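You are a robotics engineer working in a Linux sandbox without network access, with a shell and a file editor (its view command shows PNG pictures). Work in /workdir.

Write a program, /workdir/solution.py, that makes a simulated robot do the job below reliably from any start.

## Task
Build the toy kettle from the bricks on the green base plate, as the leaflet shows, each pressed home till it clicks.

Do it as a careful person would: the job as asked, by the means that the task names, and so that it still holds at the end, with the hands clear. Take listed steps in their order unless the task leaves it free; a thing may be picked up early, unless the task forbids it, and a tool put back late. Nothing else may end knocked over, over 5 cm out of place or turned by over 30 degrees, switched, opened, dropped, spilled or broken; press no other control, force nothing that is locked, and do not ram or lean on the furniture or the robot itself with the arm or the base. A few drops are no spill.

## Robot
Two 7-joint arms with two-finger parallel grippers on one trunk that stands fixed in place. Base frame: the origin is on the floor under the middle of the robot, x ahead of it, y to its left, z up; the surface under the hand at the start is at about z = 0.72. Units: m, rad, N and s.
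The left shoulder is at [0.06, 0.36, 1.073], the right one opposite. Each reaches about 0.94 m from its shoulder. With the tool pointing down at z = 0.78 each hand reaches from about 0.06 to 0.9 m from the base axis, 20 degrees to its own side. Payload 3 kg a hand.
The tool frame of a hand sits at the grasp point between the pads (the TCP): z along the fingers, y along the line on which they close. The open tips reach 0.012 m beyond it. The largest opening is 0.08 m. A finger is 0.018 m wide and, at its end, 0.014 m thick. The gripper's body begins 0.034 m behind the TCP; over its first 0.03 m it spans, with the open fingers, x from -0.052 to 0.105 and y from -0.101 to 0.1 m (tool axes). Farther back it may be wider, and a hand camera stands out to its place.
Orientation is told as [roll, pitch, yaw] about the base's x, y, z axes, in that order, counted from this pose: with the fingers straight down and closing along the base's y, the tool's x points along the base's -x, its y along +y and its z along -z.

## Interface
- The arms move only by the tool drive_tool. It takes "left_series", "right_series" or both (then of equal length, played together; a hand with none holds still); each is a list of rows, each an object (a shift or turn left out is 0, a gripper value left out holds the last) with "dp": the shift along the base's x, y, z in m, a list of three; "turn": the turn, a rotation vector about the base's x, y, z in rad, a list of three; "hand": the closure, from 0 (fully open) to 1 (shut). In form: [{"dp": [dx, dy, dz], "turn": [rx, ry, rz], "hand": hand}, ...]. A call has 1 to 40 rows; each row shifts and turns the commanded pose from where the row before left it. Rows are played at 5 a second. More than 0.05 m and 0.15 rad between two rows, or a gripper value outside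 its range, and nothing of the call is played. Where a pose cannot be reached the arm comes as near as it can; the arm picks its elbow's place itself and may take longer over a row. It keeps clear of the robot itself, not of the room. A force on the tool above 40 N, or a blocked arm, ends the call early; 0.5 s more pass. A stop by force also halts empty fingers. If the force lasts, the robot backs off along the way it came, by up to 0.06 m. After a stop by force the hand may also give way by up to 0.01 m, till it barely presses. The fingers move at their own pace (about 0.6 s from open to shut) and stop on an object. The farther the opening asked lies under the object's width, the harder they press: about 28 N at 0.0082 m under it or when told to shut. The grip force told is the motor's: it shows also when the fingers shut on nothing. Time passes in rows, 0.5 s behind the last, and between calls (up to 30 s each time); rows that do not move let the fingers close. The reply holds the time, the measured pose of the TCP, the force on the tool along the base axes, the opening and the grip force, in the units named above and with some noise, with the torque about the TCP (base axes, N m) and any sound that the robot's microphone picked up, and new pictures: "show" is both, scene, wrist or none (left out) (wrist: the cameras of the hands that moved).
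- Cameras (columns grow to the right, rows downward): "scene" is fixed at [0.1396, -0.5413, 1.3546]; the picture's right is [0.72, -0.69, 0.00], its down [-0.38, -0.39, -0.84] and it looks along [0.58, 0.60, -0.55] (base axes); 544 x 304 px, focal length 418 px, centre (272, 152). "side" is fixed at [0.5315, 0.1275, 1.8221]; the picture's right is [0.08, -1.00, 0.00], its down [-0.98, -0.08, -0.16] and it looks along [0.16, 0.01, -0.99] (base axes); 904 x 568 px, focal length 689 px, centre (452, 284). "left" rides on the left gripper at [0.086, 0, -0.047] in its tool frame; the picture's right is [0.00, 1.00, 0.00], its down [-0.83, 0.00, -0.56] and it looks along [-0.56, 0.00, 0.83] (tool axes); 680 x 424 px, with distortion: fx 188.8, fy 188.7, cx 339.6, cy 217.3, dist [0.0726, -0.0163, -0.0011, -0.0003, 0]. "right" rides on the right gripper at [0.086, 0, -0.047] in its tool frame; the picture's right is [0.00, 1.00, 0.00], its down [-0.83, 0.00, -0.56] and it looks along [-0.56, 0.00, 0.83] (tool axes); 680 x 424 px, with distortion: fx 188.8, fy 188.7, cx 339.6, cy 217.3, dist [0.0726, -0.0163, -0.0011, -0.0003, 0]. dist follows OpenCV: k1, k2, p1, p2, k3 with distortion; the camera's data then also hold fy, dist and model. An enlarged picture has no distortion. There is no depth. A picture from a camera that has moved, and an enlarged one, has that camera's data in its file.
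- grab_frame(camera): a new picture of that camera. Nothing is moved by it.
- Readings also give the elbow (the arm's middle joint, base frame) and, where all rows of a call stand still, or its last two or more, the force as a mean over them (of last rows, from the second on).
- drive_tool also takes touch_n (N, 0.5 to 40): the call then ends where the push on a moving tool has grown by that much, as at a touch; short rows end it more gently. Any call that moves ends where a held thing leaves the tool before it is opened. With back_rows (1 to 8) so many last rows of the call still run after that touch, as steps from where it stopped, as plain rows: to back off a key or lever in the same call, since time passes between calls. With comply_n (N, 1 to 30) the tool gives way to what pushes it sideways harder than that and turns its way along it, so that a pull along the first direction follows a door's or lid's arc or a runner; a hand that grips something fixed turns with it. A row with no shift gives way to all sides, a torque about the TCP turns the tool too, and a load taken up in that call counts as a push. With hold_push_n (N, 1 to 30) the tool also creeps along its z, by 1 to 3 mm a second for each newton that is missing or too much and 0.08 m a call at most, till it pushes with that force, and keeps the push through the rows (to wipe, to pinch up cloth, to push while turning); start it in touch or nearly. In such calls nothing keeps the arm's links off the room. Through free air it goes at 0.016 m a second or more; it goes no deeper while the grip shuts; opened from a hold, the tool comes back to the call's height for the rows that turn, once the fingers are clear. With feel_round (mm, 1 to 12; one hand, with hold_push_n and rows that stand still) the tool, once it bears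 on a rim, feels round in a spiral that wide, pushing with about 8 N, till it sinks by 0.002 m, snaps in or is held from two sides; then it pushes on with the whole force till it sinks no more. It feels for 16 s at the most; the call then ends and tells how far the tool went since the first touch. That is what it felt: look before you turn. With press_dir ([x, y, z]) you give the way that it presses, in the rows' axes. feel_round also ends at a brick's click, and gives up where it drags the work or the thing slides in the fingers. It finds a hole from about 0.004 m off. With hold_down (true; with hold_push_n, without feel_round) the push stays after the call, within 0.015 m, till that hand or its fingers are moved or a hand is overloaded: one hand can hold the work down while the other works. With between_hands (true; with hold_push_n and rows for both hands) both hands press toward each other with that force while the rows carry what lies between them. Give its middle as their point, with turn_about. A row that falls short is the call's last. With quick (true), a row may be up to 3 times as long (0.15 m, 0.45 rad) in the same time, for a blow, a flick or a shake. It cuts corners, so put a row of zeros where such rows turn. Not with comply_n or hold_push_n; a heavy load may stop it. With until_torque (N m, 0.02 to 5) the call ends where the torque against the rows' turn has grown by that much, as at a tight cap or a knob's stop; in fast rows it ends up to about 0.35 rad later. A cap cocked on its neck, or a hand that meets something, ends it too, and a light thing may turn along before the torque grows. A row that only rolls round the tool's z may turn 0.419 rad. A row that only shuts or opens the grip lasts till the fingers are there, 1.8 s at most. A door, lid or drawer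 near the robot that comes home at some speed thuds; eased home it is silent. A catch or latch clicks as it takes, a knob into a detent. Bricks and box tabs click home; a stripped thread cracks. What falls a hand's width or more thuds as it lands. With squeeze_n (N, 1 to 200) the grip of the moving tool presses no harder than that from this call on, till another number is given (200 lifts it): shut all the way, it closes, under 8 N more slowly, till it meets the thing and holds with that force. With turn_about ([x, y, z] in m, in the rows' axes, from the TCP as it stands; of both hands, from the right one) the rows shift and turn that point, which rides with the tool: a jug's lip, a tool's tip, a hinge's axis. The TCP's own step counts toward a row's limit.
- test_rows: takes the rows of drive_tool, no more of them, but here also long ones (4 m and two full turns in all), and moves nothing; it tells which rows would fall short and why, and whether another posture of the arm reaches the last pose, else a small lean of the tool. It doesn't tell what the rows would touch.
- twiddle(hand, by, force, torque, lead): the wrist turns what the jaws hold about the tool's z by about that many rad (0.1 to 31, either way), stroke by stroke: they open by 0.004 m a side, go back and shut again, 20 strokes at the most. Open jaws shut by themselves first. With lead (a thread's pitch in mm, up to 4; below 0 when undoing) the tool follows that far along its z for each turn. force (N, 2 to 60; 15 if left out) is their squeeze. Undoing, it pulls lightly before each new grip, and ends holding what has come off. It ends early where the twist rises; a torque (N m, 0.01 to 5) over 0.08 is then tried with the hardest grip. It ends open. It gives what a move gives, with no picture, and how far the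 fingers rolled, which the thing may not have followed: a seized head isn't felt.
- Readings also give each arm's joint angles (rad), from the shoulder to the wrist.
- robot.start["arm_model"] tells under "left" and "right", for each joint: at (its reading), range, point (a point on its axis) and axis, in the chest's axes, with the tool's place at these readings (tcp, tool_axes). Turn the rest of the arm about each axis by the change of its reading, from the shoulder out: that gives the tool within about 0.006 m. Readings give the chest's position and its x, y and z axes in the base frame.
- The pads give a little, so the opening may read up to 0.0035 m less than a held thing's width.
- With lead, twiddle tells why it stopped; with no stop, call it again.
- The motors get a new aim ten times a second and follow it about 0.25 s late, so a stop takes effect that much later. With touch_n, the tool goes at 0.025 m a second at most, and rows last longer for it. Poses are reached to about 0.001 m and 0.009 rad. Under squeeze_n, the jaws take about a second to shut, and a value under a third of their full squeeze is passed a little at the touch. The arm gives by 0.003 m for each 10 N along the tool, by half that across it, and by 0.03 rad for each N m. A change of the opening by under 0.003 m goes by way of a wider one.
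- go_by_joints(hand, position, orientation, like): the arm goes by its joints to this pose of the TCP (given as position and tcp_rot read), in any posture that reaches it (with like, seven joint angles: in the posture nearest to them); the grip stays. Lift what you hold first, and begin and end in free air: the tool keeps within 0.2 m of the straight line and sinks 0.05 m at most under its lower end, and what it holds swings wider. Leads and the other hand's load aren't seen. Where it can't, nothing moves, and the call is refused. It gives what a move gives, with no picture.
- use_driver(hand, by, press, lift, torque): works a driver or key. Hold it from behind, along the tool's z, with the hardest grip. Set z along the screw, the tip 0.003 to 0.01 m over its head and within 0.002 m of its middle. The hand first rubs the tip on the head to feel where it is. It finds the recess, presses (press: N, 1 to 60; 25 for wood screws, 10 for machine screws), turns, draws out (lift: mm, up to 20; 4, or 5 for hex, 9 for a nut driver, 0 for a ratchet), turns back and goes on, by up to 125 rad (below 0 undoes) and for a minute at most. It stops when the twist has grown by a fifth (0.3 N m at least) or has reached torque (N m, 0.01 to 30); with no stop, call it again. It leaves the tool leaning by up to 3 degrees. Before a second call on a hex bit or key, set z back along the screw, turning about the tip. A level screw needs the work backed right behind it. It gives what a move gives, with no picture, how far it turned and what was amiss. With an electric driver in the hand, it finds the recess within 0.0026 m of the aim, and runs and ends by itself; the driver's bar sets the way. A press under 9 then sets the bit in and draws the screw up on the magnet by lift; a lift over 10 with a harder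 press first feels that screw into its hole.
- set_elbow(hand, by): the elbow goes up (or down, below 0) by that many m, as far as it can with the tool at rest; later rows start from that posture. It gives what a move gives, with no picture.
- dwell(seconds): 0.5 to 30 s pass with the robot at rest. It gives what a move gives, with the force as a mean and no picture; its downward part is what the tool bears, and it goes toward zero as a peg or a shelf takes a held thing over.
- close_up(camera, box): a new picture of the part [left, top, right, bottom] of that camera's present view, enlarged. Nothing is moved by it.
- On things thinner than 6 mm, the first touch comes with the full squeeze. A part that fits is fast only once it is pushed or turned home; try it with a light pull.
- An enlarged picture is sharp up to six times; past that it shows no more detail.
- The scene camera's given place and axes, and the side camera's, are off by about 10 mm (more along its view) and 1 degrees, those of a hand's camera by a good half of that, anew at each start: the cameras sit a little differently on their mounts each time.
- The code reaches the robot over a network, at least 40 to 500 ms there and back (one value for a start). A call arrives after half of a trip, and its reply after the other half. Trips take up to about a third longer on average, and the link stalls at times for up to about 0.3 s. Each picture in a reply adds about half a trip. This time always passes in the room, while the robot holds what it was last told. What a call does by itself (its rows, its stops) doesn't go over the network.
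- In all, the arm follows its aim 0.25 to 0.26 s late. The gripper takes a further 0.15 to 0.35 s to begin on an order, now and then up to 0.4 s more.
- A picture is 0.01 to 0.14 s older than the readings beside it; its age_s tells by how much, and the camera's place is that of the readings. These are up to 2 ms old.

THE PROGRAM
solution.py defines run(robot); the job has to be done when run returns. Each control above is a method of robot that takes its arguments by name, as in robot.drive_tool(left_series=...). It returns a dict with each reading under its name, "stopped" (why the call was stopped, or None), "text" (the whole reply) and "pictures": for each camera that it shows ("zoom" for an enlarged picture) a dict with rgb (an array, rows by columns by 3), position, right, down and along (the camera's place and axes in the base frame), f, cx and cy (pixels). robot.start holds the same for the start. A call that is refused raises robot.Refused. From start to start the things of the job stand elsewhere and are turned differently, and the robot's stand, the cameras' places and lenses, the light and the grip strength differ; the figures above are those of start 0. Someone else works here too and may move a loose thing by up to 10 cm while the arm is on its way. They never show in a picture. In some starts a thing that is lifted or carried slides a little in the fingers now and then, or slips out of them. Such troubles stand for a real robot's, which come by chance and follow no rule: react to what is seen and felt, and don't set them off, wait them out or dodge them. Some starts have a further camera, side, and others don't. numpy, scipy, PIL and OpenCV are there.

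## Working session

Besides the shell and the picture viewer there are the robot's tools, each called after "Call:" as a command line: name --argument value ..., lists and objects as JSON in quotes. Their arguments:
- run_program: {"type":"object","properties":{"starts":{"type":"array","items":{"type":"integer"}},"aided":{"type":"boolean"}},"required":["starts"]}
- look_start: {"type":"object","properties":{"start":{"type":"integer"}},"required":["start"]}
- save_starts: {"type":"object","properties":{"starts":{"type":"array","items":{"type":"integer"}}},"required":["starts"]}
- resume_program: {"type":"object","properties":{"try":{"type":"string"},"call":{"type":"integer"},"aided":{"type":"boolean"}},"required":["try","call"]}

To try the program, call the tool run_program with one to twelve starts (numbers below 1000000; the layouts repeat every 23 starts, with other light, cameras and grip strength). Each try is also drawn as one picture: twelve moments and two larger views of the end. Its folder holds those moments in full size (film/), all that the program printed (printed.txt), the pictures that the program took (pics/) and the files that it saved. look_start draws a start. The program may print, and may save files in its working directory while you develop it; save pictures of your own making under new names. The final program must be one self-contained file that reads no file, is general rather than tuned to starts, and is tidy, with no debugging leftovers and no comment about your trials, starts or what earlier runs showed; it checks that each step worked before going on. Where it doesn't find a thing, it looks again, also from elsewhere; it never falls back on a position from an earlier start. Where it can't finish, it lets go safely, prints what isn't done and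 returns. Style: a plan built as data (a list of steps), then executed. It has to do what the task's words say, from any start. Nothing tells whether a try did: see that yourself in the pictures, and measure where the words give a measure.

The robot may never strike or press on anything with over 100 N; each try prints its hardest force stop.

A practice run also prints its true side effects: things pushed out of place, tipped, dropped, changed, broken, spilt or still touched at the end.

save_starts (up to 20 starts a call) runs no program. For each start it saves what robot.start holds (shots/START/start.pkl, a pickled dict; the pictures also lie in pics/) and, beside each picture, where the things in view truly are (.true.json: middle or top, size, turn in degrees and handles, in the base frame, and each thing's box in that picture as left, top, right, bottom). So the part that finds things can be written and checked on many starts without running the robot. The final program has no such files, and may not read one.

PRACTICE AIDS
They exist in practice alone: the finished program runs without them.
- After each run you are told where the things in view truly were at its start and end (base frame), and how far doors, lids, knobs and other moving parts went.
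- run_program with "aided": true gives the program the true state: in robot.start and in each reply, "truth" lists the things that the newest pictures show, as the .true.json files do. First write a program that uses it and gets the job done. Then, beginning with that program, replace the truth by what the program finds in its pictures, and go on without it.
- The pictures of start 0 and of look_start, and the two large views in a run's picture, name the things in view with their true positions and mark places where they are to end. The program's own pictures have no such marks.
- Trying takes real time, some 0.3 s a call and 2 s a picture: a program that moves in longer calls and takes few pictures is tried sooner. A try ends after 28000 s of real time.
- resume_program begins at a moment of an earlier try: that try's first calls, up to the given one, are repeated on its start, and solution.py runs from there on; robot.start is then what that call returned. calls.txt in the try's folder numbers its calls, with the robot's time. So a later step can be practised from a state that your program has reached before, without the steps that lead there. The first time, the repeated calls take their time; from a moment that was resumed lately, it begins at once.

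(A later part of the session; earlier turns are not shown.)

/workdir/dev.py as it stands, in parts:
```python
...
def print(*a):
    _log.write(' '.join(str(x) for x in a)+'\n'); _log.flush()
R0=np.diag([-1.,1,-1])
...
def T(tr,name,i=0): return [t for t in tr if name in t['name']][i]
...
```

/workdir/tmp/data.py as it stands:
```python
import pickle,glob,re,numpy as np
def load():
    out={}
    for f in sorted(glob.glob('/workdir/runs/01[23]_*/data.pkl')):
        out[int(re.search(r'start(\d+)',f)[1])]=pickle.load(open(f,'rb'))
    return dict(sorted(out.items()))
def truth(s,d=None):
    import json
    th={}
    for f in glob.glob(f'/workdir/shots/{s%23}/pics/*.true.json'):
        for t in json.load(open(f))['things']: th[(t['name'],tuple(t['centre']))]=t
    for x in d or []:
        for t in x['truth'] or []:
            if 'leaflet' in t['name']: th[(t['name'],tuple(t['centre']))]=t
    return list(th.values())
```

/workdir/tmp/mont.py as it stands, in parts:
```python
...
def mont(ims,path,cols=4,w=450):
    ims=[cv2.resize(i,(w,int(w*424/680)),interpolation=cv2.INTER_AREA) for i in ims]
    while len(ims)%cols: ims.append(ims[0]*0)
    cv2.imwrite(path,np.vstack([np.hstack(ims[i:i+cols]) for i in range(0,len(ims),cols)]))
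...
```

View /workdir/tmp/g.png

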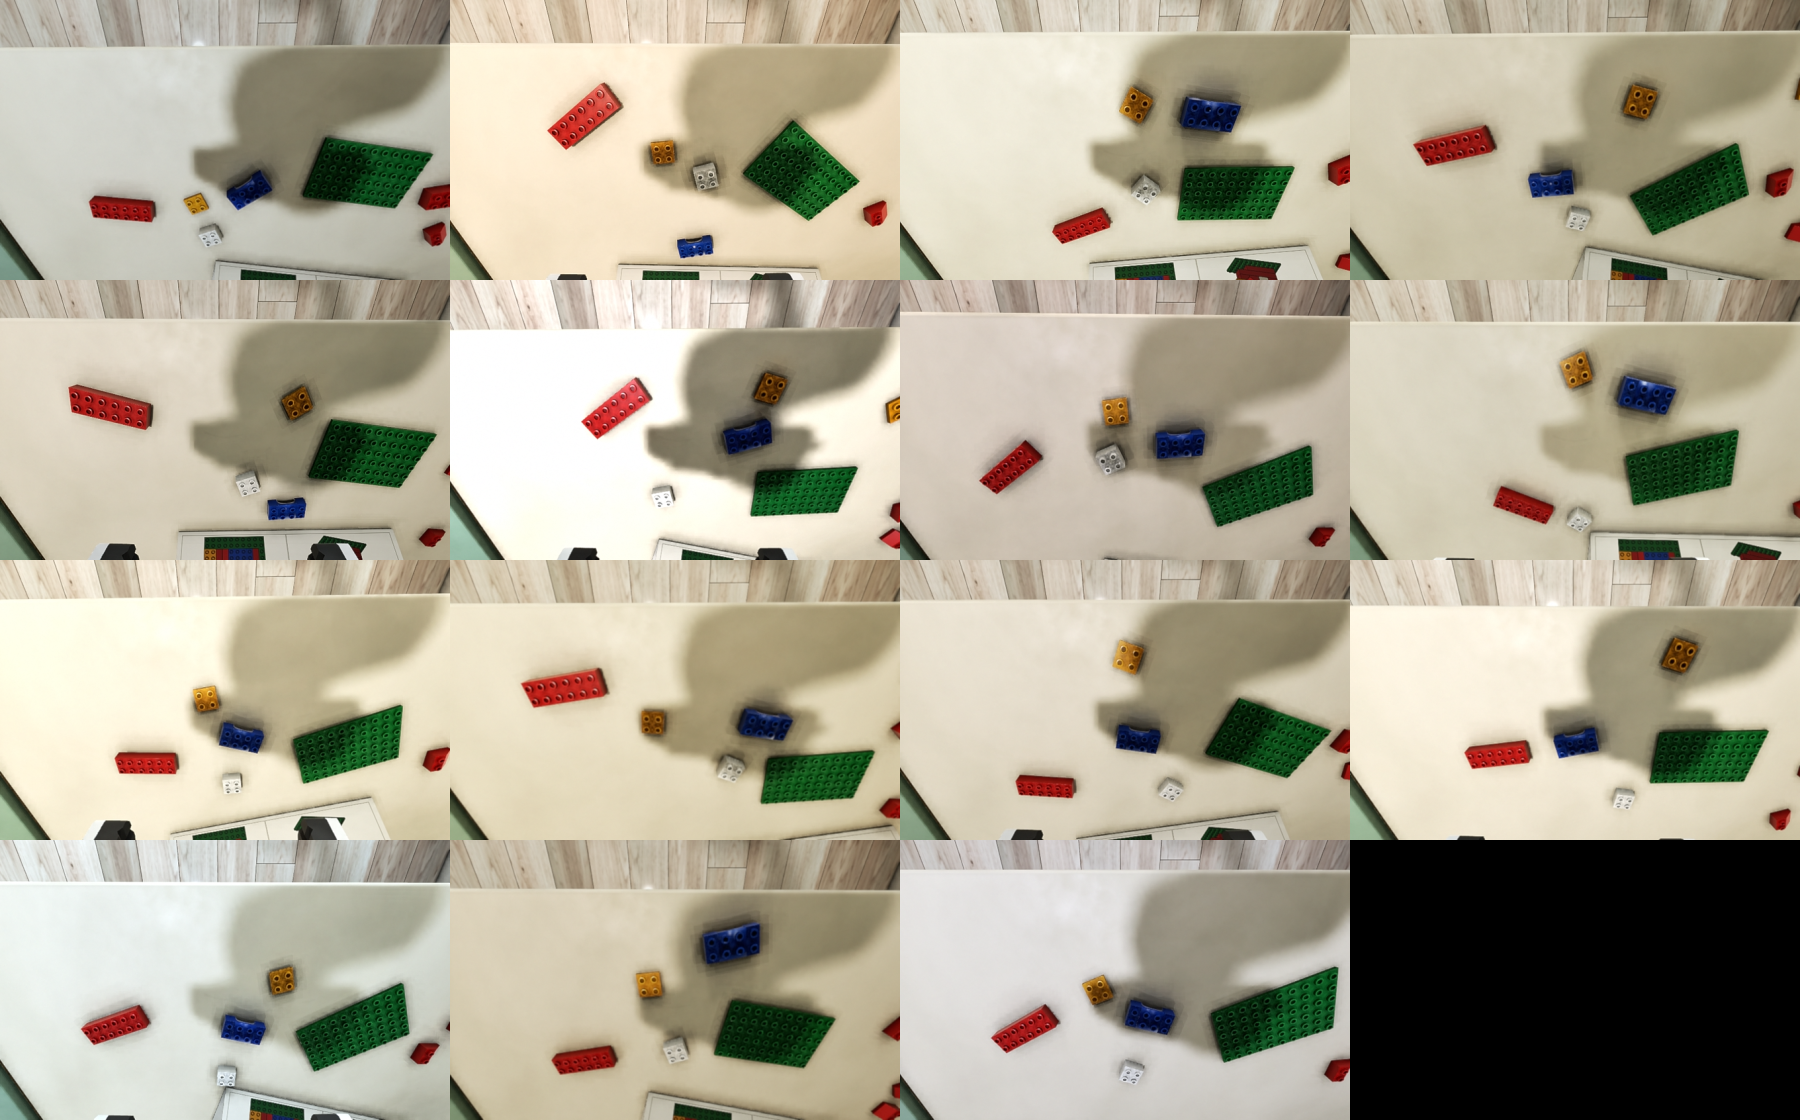

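```bash
cd /workdir
cat > tmp/a.py <<'E'
import sys; sys.path.insert(0,'tmp')
from data import *
from scipy.spatial.transform import Rotation as Ro
np.set_printoptions(suppress=True,linewidth=200)
Dd=load(); R0=np.diag([-1.,1,-1])
for s in (2,):
  for h in ('left',):
    for x in Dd[s]:
        if x['hand']!=h: continue
        R=Ro.from_euler('xyz',x['rpy']).as_matrix()@R0; p=x['pic']
        print(x['name'][:8],np.round(x['rpy'],2),np.round(R.T@(p['position']-x['pos'])*1e3,1),np.round(R.T@p['along'],4),np.round(R.T@p['right'],4),p['f'],p['cx'],p['cy'],p['rgb'].shape[:2])
E
python3 tmp/a.py; grep -A3 -m1 -n "xx" /dev/null; sed -n 1,14p runs/013_start2/log.txt | cut -c1-110
```

```text
raw [0. 0. 0.] [ 84.8   0.4 -47.4] [-0.5624  0.0005  0.8269] [ 0.0008  1.     -0.0001] 188.8 339.6 217.3 (424, 680)
survey [0. 0. 0.] [ 84.6   0.4 -47.1] [-0.5619  0.0006  0.8272] [ 0.001   1.     -0.0001] 332.9 338.9 313.4 (423, 680)
leaf [-0.   -0.52 -0.  ] [ 85.1   0.7 -47.4] [-0.5611  0.0012  0.8278] [ 0.0013  1.     -0.0006] 276.8 339.1 247.5 (423, 680)
cal [ 0.   -0.    0.35] [ 84.9   0.1 -47.8] [-0.5607  0.0009  0.8279] [ 0.0004  1.     -0.0009] 592.5 362.2 190.9 (423, 680)
cal [ 0.02  0.31 -0.58] [ 85.1   0.5 -47.5] [-0.5621 -0.0002  0.8271] [0.0011 1.     0.001 ] 641.4 319.1 106.2 (423, 680)
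cal [-0.02 -0.04 -1.46] [ 85.9   0.9 -47.3] [-0.5613 -0.      0.8276] [0.0011 1.     0.0008] 535.7 264.5 194.3 (423, 680)
cal [-0.02 -0.03 -2.15] [ 86.4   0.8 -47.7] [-0.5624 -0.0001  0.8269] [-0.0002  1.0001  0.    ] 552.3 200.5 256.0 (423, 680)
cal [-0.4  -0.25 -1.1 ] [ 85.5   0.9 -48. ] [-0.5624  0.001   0.8268] [0.0021 0.9999 0.0002] 764.8 310.9 194.5 (423, 680)
near:red [-0.02 -0.03 -1.77] [ 86.4   0.5 -47.6] [-0.5622 -0.0003  0.827 ] [0.0003 1.     0.0006] 443.8 331.3 235.7 (423, 680)
near:red [-0.03 -0.03  0.07] [ 84.9   0.2 -47.6] [-0.5616  0.0006  0.8273] [ 0.0003  0.9999 -0.0005] 1045.6 386.1 -194.6 (423, 680)
near:red [-0.02 -0.03 -0.95] [ 85.7   1.  -47.8] [-0.5618 -0.001   0.8273] [0.0005 1.     0.0014] 699.6 313.5 243.4 (423, 680)
near:red [-0.03 -0.03  0.09] [ 85.    0.2 -47.4] [-0.5626  0.0001  0.8267] [0.0006 1.     0.0003] 813.4 342.1 100.1 (423, 680)
near:blu [-0.02 -0.04 -0.41] [ 85.2   0.7 -47.2] [-0.5621 -0.0005  0.8271] [0.0002 1.     0.0007] 705.6 315.1 230.9 (423, 680)
near:blu [-0.02 -0.04  0.63] [ 84.8  -0.2 -47.4] [-0.5617  0.0009  0.8274] [ 0.0013  1.     -0.0003] 717.8 329.2 231.3 (423, 680)
near:yel [-0.02 -0.03 -1.84] [ 86.    0.9 -47.4] [-0.5623  0.0003  0.8268] [0.0011 1.     0.0003] 732.2 319.8 266.0 (423, 680)
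go left [0.68 0.3  0.98] err mm [-0.2  1.5 -0.3] rot [0.    0.004 0.   ] F [0.9, 0.4, 0.3] []
go right [ 0.68 -0.12  0.98] err mm [ 0.9 -0.7  0. ] rot [0.    0.002 0.   ] F [0.5, 0.3, 0.2] []
go right [ 0.68 -0.08  0.96] err mm [-0.1  1.  -0.1] rot [ 0.002  0.002 -0.001] F [0.2, -0.5, 0.5] []
go left [0.68 0.22 0.96] err mm [ 0.5 -0.6 -1.3] rot [-0.001 -0.    -0.003] F [-0.2, -0.3, 0.8] []
go left [0.55 0.36 0.98] err mm [-0.7 -0.8 -0.9] rot [ 0.    -0.003  0.002] F [0.3, 1.1, -0.1] []
go right [ 0.7146 -0.015   0.9   ] err mm [ 0.3 -0.3  0.2] rot [-0.003 -0.003 -0.   ] F [0.8, -0.2, 0.4] []
go right [ 0.8036 -0.2028  0.82  ] err mm [-2.1  0.3  0.7] rot [ 0.     0.    -0.004] F [-0.2, -0.4, -0.4] []
go right [ 0.8036 -0.2028  0.82  ] err mm [-2.3 -0.1  0. ] rot [-0.004 -0.001 -0.002] F [0.3, -0.2, -0.5] []
go right [ 0.8036 -0.2028  0.82  ] err mm [-2.3 -0.  -0.1] rot [-0.004 -0.001 -0.002] F [-1.5, 0.5, 0.2] []
go right [ 0.8036 -0.2028  0.82  ] err mm [-2.3 -0.   0. ] rot [-0.004 -0.001 -0.002] F [-0.5, 0.1, 0.0] []
go right [ 0.7698 -0.0882  0.82  ] err mm [-0.1  0.2  0.6] rot [-0.006 -0.001  0.001] F [-0.1, 0.5, 0.3] []
go right [ 0.654 -0.105  0.82 ] err mm [-0.7 -1.2  0.7] rot [-0.002 -0.004  0.002] F [-0.1, 0.0, 0.5] []
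go right [ 0.663 -0.013  0.82 ] err mm [-1.6  0.7  0.4] rot [-0.005  0.003  0.   ] F [-0.5, -0.2, -0.6] []
go right [ 0.5  -0.3   0.98] err mm [-2.5 -1.6 -1.3] rot [ 0.001 -0.    -0.009] F [0.0, 0.2, -0.1] []
```

```bash
cd /workdir
mkdir -p src; cat > src/a_head.py <<'E'
"""Build the toy kettle of the leaflet on the green base plate.

The hand cameras find the parts by fitting their known shapes to the pictures. Parts
that the building hand cannot take as they lie are first laid within its reach. Each
part is then set on its studs, felt into them and pressed until it clicks.
"""
from dataclasses import dataclass, field, replace
from itertools import product

import cv2
import numpy as np
from scipy.optimize import least_squares
from scipy.spatial.transform import Rotation

E
cat > src/b_shapes.py <<'E'
# ---------------------------------------------------------------------------- geometry

UP = np.array([0.0, 0.0, 1.0])


def rot(vector):
    return Rotation.from_rotvec(vector).as_matrix()


def rotvec(matrix):
    return Rotation.from_matrix(matrix).as_rotvec()


def rot_z(angle):
    c, s = np.cos(angle), np.sin(angle)
    return np.array([[c, -s, 0.0], [s, c, 0.0], [0.0, 0.0, 1.0]])


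def frame(position=(0, 0, 0), axes=None):
    pose = np.eye(4)
    pose[:3, 3] = position
    if axes is not None:
        pose[:3, :3] = axes
    return pose


def inverse(pose):
    return frame(-pose[:3, :3].T @ pose[:3, 3], pose[:3, :3].T)


def apply(pose, points):
    return np.asarray(points) @ pose[:3, :3].T + pose[:3, 3]


def shifted(pose, shift):
    return frame(pose[:3, 3] + shift, pose[:3, :3])


def heading(pose):
    return np.arctan2(pose[1, 0], pose[0, 0])


def wrap(angle):
    return (angle + np.pi) % (2 * np.pi) - np.pi


def unit(vector):
    return vector / np.maximum(np.linalg.norm(vector, axis=-1, keepdims=True), 1e-12)


def ramp(value, low, high):
    return np.clip((value - low) / (high - low), 0.0, 1.0)


# ---------------------------------------------------------------------------- the parts

PITCH = 0.016
BRICK_HEIGHT = 0.0192
PLATE_HEIGHT = 0.0064
STUD_HEIGHT = 0.0042
STUD_RADIUS = 0.0047
HOLE_RADIUS = 0.0030
SIDE_PLAY = 0.0001
TOE_HEIGHT = 0.004
ARCH_HEIGHT = 0.013

BODY, RIM, HOLE = range(3)


class Shape:
    """A prism with studs. Its origin is the middle of its underside, x is its length."""

    def __init__(self, name, colour, length, width, height, sloped=False, arched=False):
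        self.name, self.colour, self.height, self.sloped = name, colour, height, sloped
        self.half = a, b = length * PITCH / 2 - SIDE_PLAY, width * PITCH / 2 - SIDE_PLAY
        self.symmetry = 1 if sloped else 4 if length == width else 2
        columns = (np.arange(length) - (length - 1) / 2) * PITCH
        rows = (np.arange(width) - (width - 1) / 2) * PITCH
        self.studs = np.array(list(product(columns[:1] if sloped else columns, rows)))
        top = [(a, TOE_HEIGHT), (0, height)] if sloped else [(a, height)]
        profile = np.array([(x, 0, z) for x, z in [(-a, 0), (a, 0), *top, (-a, height)]])
        following = np.roll(profile, -1, axis=0)
        across = np.array([0.0, 1.0, 0.0])
        outward = unit(np.cross(across, following - profile))
        self.normals = np.vstack([outward, across, -across])
        self.offsets = np.r_[np.sum(outward * profile, axis=1), b, b]
        self.corners = np.vstack([profile + b * across, profile - b * across])
        self.box = np.array([[-a, -b, 0], [a, b, height + STUD_HEIGHT]])

        samples = []
        for i, (start, end) in enumerate(zip(profile, following)):
            lines = [(start - b * across, start + b * across, outward[i - 1])]
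            lines += [(start + s * b * across, end + s * b * across, s * across) for s in (1, -1)]
            for p, q, other in lines:
                count = max(2, round(np.linalg.norm(q - p) / 0.002))
                for point in p + np.outer((np.arange(count) + 0.5) / count, q - p):
                    if not (arched and abs(point[0]) < PITCH and point[2] < ARCH_HEIGHT):
                        samples.append((point, unit(q - p), outward[i], other, BODY))
        angles = (np.arange(14) + 0.5) * 2 * np.pi / 14
        spokes = np.c_[np.cos(angles), np.sin(angles), 0 * angles]
        tops = np.c_[self.studs, np.full(len(self.studs), height + STUD_HEIGHT)]
        for top, spoke in product(tops, spokes):
            samples.append((top + STUD_RADIUS * spoke, np.cross(UP, spoke), UP, spoke, RIM))
            samples.append((top + HOLE_RADIUS * spoke, np.cross(UP, spoke), UP, spoke, HOLE))
        self.points, self.tangents, self.faces, self.flanks, self.types = map(np.array, zip(*samples))
        self.hull = np.vstack([self.corners, self.points[self.types == RIM]])

    def hides(self, points, eye):
        """Which of the points (in this shape's frame) it hides from the eye."""
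        rays = eye - points
        slack = self.offsets - 0.0003 - points @ self.normals.T
        rate = rays @ self.normals.T
        cross = slack / np.where(np.abs(rate) < 1e-12, 1e-12, rate)
        enter = np.where(rate < -1e-12, cross, 0.0).max(axis=1)
        leave = np.where(rate >= -1e-12, cross, 1.0).min(axis=1)
        hidden = np.maximum(enter, 0.0) < leave
        top = self.height + STUD_HEIGHT - 0.0003
        low = np.flatnonzero(~hidden & (points[:, 2] < top) & (rays[:, 2] > 1e-6))
        start, ray = points[low], rays[low]
        first = np.maximum(0.0, (self.height - start[:, 2]) / ray[:, 2])[:, None]
        last = ((top - start[:, 2]) / ray[:, 2])[:, None]
        to_stud = self.studs[None] - start[:, None, :2]
        flat = ray[:, None, :2]
        along = np.clip(np.sum(to_stud * flat, axis=2) / (np.sum(flat ** 2, axis=2) + 1e-12), first, last)
        hidden[low] = (np.linalg.norm(to_stud - along[..., None] * flat, axis=2) < STUD_RADIUS).any(axis=1)
        return hidden


BASE = Shape("green base plate", "green", 10, 6, PLATE_HEIGHT)
RED_SIX = Shape("red two-by-six brick", "red", 6, 2, BRICK_HEIGHT)
RED_EIGHT = Shape("red two-by-eight brick", "red", 8, 2, BRICK_HEIGHT)
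WHITE = Shape("white two-by-two brick", "white", 2, 2, BRICK_HEIGHT)
SLOPE = Shape("red sloped brick", "red", 2, 2, BRICK_HEIGHT, sloped=True)
YELLOW = Shape("yellow two-by-two plate", "yellow", 2, 2, PLATE_HEIGHT)
POST = Shape("blue one-by-two brick", "blue", 1, 2, BRICK_HEIGHT)
ARCH = Shape("blue arch brick", "blue", 4, 2, BRICK_HEIGHT, arched=True)
SHAPES = (BASE, RED_SIX, RED_EIGHT, WHITE, SLOPE, YELLOW, POST, ARCH)


@dataclass(eq=False)
class Part:
    shape: Shape
    pose: np.ndarray
    quality: float = 0.0

    @property
    def centre(self):
        return apply(self.pose, self.shape.box.mean(axis=0))

    @property
    def upright(self):
        return self.pose[2, 2] > 0.98


E
cat > src/c_vision.py <<'E'
# ---------------------------------------------------------------------------- seeing

HUES = {"red": (0, 16), "yellow": (39, 17), "green": (135, 40), "blue": (225, 28)}


class View:
    """An undistorted picture with its camera and the maps that the fits read."""

    def __init__(self, picture, correction=np.eye(4), occluders=()):
        axes = np.column_stack([picture[key] for key in ("right", "down", "along")])
        self.given = frame(picture["position"], Rotation.from_matrix(axes).as_matrix())
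        self.pose = self.given @ correction
        self.focal, self.middle = picture["f"], np.array([picture["cx"], picture["cy"]]) - 0.5
        self.occluders = occluders
        rgb = cv2.GaussianBlur(picture["rgb"].astype(np.float32), (0, 0), 0.7)
        self.size = np.array(rgb.shape[1::-1])
        coarse = rgb[::4, ::4].reshape(-1, 3)
        pale = (coarse.min(axis=1) > 0.6 * coarse.max(axis=1)) & (coarse.max(axis=1) < 250)
        tint = np.median(coarse[pale] / (coarse[pale].mean(axis=1, keepdims=True) + 1), axis=0) \
            if pale.sum() > 200 else np.ones(3)
        self.rgb = rgb
        hue, saturation, value = cv2.split(cv2.cvtColor((rgb / tint).astype(np.float32), cv2.COLOR_RGB2HSV))
        saturation = saturation * value / (value + 6)
        self.colours = {}
        for colour, (middle, width) in HUES.items():
            off = np.abs((hue - middle + 180) % 360 - 180)
            least = 0.30 if colour == "yellow" else 0.18
            self.colours[colour] = ((1 - ramp(off, width, width + 6))
                                    * ramp(saturation, least, least + 0.25)).astype(np.float32)
        self.colours["white"] = np.clip(1 - sum(self.colours.values()), 0, 1)

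    @property
    def eye(self):
        return self.pose[:3, 3]

    def project(self, points):
        local = apply(inverse(self.pose), points)
        return self.focal * local[..., :2] / np.maximum(local[..., 2:], 1e-3) + self.middle

    def rays(self, pixels):
        flat = (np.asarray(pixels, float) - self.middle) / self.focal
        return np.concatenate([flat, np.ones_like(flat[..., :1])], axis=-1) @ self.pose[:3, :3].T

    def on_level(self, pixels, height):
        rays = self.rays(pixels)
        return self.eye + rays * ((height - self.eye[2]) / np.minimum(rays[..., 2:], -1e-3))

    def scale(self, point):
        """Pixels to the metre at a point."""
        return self.focal / max(apply(inverse(self.pose), point)[2], 1e-3)

    def contains(self, pixels, margin=2):
        return np.all((pixels >= margin) & (pixels < self.size - 1 - margin), axis=-1)

    def sample(self, image, pixels):
        pixels = np.ascontiguousarray(pixels, dtype=np.float32)
        return cv2.remap(image, pixels, None, cv2.INTER_LINEAR, borderMode=cv2.BORDER_REPLICATE)

    def silhouette(self, points, grow=0):
        mask = np.zeros(self.size[::-1], np.uint8)
        hull = cv2.convexHull(np.clip(self.project(points) * 8, -1e5, 1e5).round().astype(np.int32))
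        cv2.fillConvexPoly(mask, hull, 1, shift=3)
        if grow:
            cv2.polylines(mask, [hull], True, 1, 2 * grow + 1, shift=3)
        return mask.astype(bool)

    def behind_gripper(self, points):
        hidden = np.zeros(len(points), bool)
        for pose, half in self.occluders:
            start = apply(inverse(pose), points)
            ray = apply(inverse(pose), self.eye) - start
            ray = np.where(np.abs(ray) < 1e-9, 1e-9, ray)
            near, far = (-half - start) / ray, (half - start) / ray
            enter, leave = np.minimum(near, far).max(axis=1), np.maximum(near, far).min(axis=1)
            hidden |= (enter < leave) & (leave > 0) & (enter < 1)
        return hidden


@dataclass
class Edges:
    """Visible edge samples of some parts, in the frame of the first of them."""
    points: np.ndarray
    tangents: np.ndarray
    outward: np.ndarray
    types: np.ndarray
    outline: np.ndarray
    colours: np.ndarray

    def __getitem__(self, chosen):
        return Edges(*(values[chosen] for values in vars(self).values()))

    def project(self, view, pose):
        """Their pixels, and unit normals that point away from the part or the hole."""
        points = apply(pose, self.points)
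        pixels = view.project(points)
        along = unit(view.project(points + 1e-4 * self.tangents @ pose[:3, :3].T) - pixels)
        away = view.project(points + 1e-4 * self.outward @ pose[:3, :3].T) - pixels
        normals = np.c_[-along[:, 1], along[:, 0]]
        return pixels, normals * np.where(np.sum(normals * away, axis=1) < 0, -1, 1)[:, None]


def visible_edges(view, parts, others=()):
    found = []
    for part in parts:
        shape = part.shape
        sight = unit(apply(inverse(part.pose), view.eye) - shape.points)
        face, flank = np.sum(sight * shape.faces, axis=1), np.sum(sight * shape.flanks, axis=1)
        body = shape.types == BODY
        points = apply(part.pose, shape.points)
        seen = np.where(body, np.maximum(face, flank), face) > 0.1
        seen &= view.contains(view.project(points), 4) & ~view.behind_gripper(points)
        for other in (*parts, *others):
            to_other = inverse(other.pose)
            seen[seen] = ~other.shape.hides(apply(to_other, points[seen]), apply(to_other, view.eye))
        outward = np.where(body[:, None], shape.faces + shape.flanks, shape.flanks)
        local = inverse(parts[0].pose) @ part.pose
        found.append((apply(local, shape.points[seen]), shape.tangents[seen] @ local[:3, :3].T,
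                      outward[seen] @ local[:3, :3].T, shape.types[seen],
                      (body & (np.minimum(face, flank) < 0))[seen], np.full(seen.sum(), shape.colour)))
    return Edges(*(np.concatenate(column) for column in zip(*found)))


def edge_strengths(view, edges, pixels, normals, steps):
    """How much the picture looks like each sample's kind of edge, at steps along its normal."""
    places = pixels[:, None] + normals[:, None] * steps[None, :, None]
    half = normals[:, None] * 0.8
    inner, outer = view.sample(view.rgb, places - half), view.sample(view.rgb, places + half)
    level = (inner + outer).max(axis=2).mean(axis=1, keepdims=True) / 2 + 25
    strength = np.linalg.norm(outer - inner, axis=2) / level
    holes = edges.types == HOLE
    strength[holes] *= ((outer - inner)[holes].sum(axis=2) > 0)
    for colour in set(edges.colours[edges.outline]) - {"white"}:
        own = edges.outline & (edges.colours == colour)
        inside = view.sample(view.colours[colour], places[own] - 2.5 * half[own])
        outside = view.sample(view.colours[colour], places[own] + 2.5 * half[own])
        strength[own] *= 0.15 + 1.85 * np.clip(inside - outside, 0, 1)
    return strength


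def match_edges(view, edges, pose, reach):
    """For each sample: its pixel, its normal, the offset of the edge found and a weight."""
    pixels, normals = edges.project(view, pose)
    steps = np.linspace(-reach - 1, reach + 1, 2 * int(np.ceil((reach + 1) * 1.5)) + 1)
    strength = edge_strengths(view, edges, pixels, normals, steps)
    inner = strength[:, 1:-1]
    peaks = (inner >= strength[:, :-2]) & (inner > strength[:, 2:])
    merit = np.where(peaks, inner * np.exp(-0.5 * (steps[1:-1] / (0.7 * reach)) ** 2), 0)
    best, row = merit.argmax(axis=1) + 1, np.arange(len(pixels))
    before, peak, after = (strength[row, best + i] for i in (-1, 0, 1))
    between = np.clip(0.5 * (before - after) / np.minimum(before - 2 * peak + after, -1e-6), -0.5, 0.5)
    offsets = steps[best] + between * (steps[1] - steps[0])
    weights = ramp(peak, 0.03, 0.2) * (merit.max(axis=1) > 0) * view.contains(pixels, 3)
    return pixels, normals, offsets, weights


ON_TABLE = np.array([1, 1, 0, 0, 0, 1]) * 1.0
ANY_WAY = np.ones(6)


def fit(view, parts, others=(), freedom=ON_TABLE, axes=np.eye(3), reach=0.003):
    """Move a rigid group of parts until its edges lie on the picture's.

    freedom holds the expected shifts and turns along and about the given axes. Returns
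    the first part in its new pose; its quality is the share of edges that were found.
    """
    first = parts[0]
    pose, total = first.pose, np.zeros(6)
    scale = view.scale(first.centre)
    basis = np.kron(np.eye(2), axes) * freedom
    edges, weights = None, np.zeros(1)
    for turn, share in enumerate((1, 1, 0.7, 0.7, 0.5, 0.35, 0.25, 0.25)):
        if turn % 3 == 0:
            carried = pose @ inverse(first.pose)
            edges = visible_edges(view, [replace(p, pose=carried @ p.pose) for p in parts], others)
            if len(edges.points) < 20:
                return replace(first, quality=0.0)
        span = max(reach * scale * share, 2.0)
        _, normals, offsets, weights = match_edges(view, edges, pose, span)
        points = apply(pose, edges.points)
        local = apply(inverse(view.pose), points)
        pull = np.c_[normals, -np.sum(normals * local[:, :2], axis=1) / local[:, 2]]
        pull = (pull * view.focal / local[:, 2:]) @ view.pose[:3, :3].T
        pivot = apply(pose, first.shape.box.mean(axis=0))
        jacobian = np.c_[pull, np.cross(points - pivot, pull)] @ basis
        step = np.zeros(6)
        for _ in range(3):
            trust = weights / (1 + ((offsets - jacobian @ step) / max(0.3 * span, 0.6)) ** 2) / 10
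            step = np.linalg.solve(jacobian.T @ (trust[:, None] * jacobian) + np.eye(6),
                                   jacobian.T @ (trust * offsets) - total)
        total += step
        twist = basis @ step
        pose = frame(pivot + twist[:3], rot(twist[3:])) @ frame(-pivot) @ pose
    tolerance = max(0.0004 * scale, 0.9)
    _, _, offsets, weights = match_edges(view, edges, pose, 2.5 * tolerance)
    return replace(first, pose=pose, quality=float(np.mean(weights * (np.abs(offsets) < tolerance))))


E
cat > tmp/vis.py <<'E'
import sys; sys.path.insert(0,'/workdir/tmp')
from data import *; from mont import mont
import glob,time
np.set_printoptions(suppress=True,linewidth=200,precision=2)
for f in sorted(glob.glob('/workdir/src/*.py')): exec(compile(open(f).read(),f,'exec'))
def shape_of(n):
    for k,s in (('base',BASE),('six',RED_SIX),('eight',RED_EIGHT),('white',WHITE),('slope',SLOPE),('yellow',YELLOW),('one-by',POST),('arch',ARCH)):
        if k in n: return s
def true_part(t):
    s=shape_of(t['name'])
    return Part(s,frame([*t['centre'][:2],t['foot_top_z'][0]],rot_z(np.radians(t['yaw']+(90 if s is POST else 0)))))
def draw(view,parts,others=(),z=1,crop=None):
    im=cv2.resize(np.clip(view.rgb[:,:,::-1],0,255).astype(np.uint8),None,fx=z,fy=z,interpolation=cv2.INTER_CUBIC)
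    for p in parts:
        e=visible_edges(view,[p],[q for q in list(parts)+list(others) if q is not p])
        for u in view.project(apply(p.pose,e.points)):
            cv2.circle(im,tuple(((u+.5)*z*8-4).astype(int).tolist()),6 if z>1 else 3,(255,255,0),-1,cv2.LINE_AA,3)
    return im
E
cat > tmp/a.py <<'E'
exec(open('/workdir/tmp/vis.py').read())
Dd=load(); ims=[]
for s in (2,):
    d=Dd[s]; T=[t for t in truth(s,d) if 'leaf' not in t['name']]
    for x in d:
        if not x['name'].startswith(('near','cal')): continue
        v=View(x['pic'])
        c=[true_part(t) for t in T if (x['name']=='cal' and 'base' in t['name']) or t['name']==x['name'][5:]]
        p=min(c,key=lambda p:np.linalg.norm(v.project(p.centre)-v.size/2))
        t0=time.time()
        best=None
        for dx,dy in product((-.006,0,.006),repeat=2):
            q=fit(v,[replace(p,pose=shifted(p.pose,[dx,dy,0]))],freedom=np.array([.02,.02,.02,.03,.03,.2]),reach=0.005)
            q=fit(v,[q],freedom=np.array([.02,.02,.02,.03,.03,.2]),reach=0.002)
            if best is None or q.quality>best.quality: best=q
        q=best
        print(x['hand'],x['name'][:20],round(q.quality,2),v.pose[:3,:3].T@(q.pose[:3,3]-p.pose[:3,3])*1e3,round(time.time()-t0,2))
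        ims.append(draw(v,[q]))
mont([ims[i] for i in (1,2,3,4,5,7,12,13,14)],'tmp/g.png',3,600)
E
python3 tmp/a.py
```

```text
right cal 0.94 [-0.59 -5.71 -4.96] 1.04
right near:red two-by-six  0.93 [-0.7  -4.7  -4.85] 0.31
right near:white two-by-tw 0.86 [-1.12 -3.97 -4.63] 0.18
right near:yellow two-by-t 0.97 [-0.47 -3.57 -4.8 ] 0.18
right near:blue two-by-fou 0.94 [-1.05 -3.37 -4.35] 0.29
left cal 0.9 [-1.7   2.49 -2.86] 0.93
left cal 0.9 [-0.99  2.47 -2.8 ] 0.95
left cal 0.87 [-0.72  1.82 -2.68] 0.9
left cal 0.82 [-0.68  1.53 -3.22] 0.93
left cal 0.92 [-0.26  2.69 -1.95] 0.97
left near:red two-by-eigh 0.85 [-0.75  1.3  -3.11] 0.36
left near:red two-by-two  0.75 [-1.32  3.57 -1.  ] 0.18
left near:red two-by-two  0.73 [-0.28  1.83 -1.69] 0.17
left near:red two-by-two  0.73 [-1.15  3.03 -0.78] 0.17
left near:blue one-by-two 0.85 [-1.16  2.48 -0.21] 0.16
left near:blue one-by-two 0.86 [-1.86  2.23 -0.86] 0.16
left near:yellow two-by-t 0.86 [-0.98  1.7  -1.94] 0.19
```

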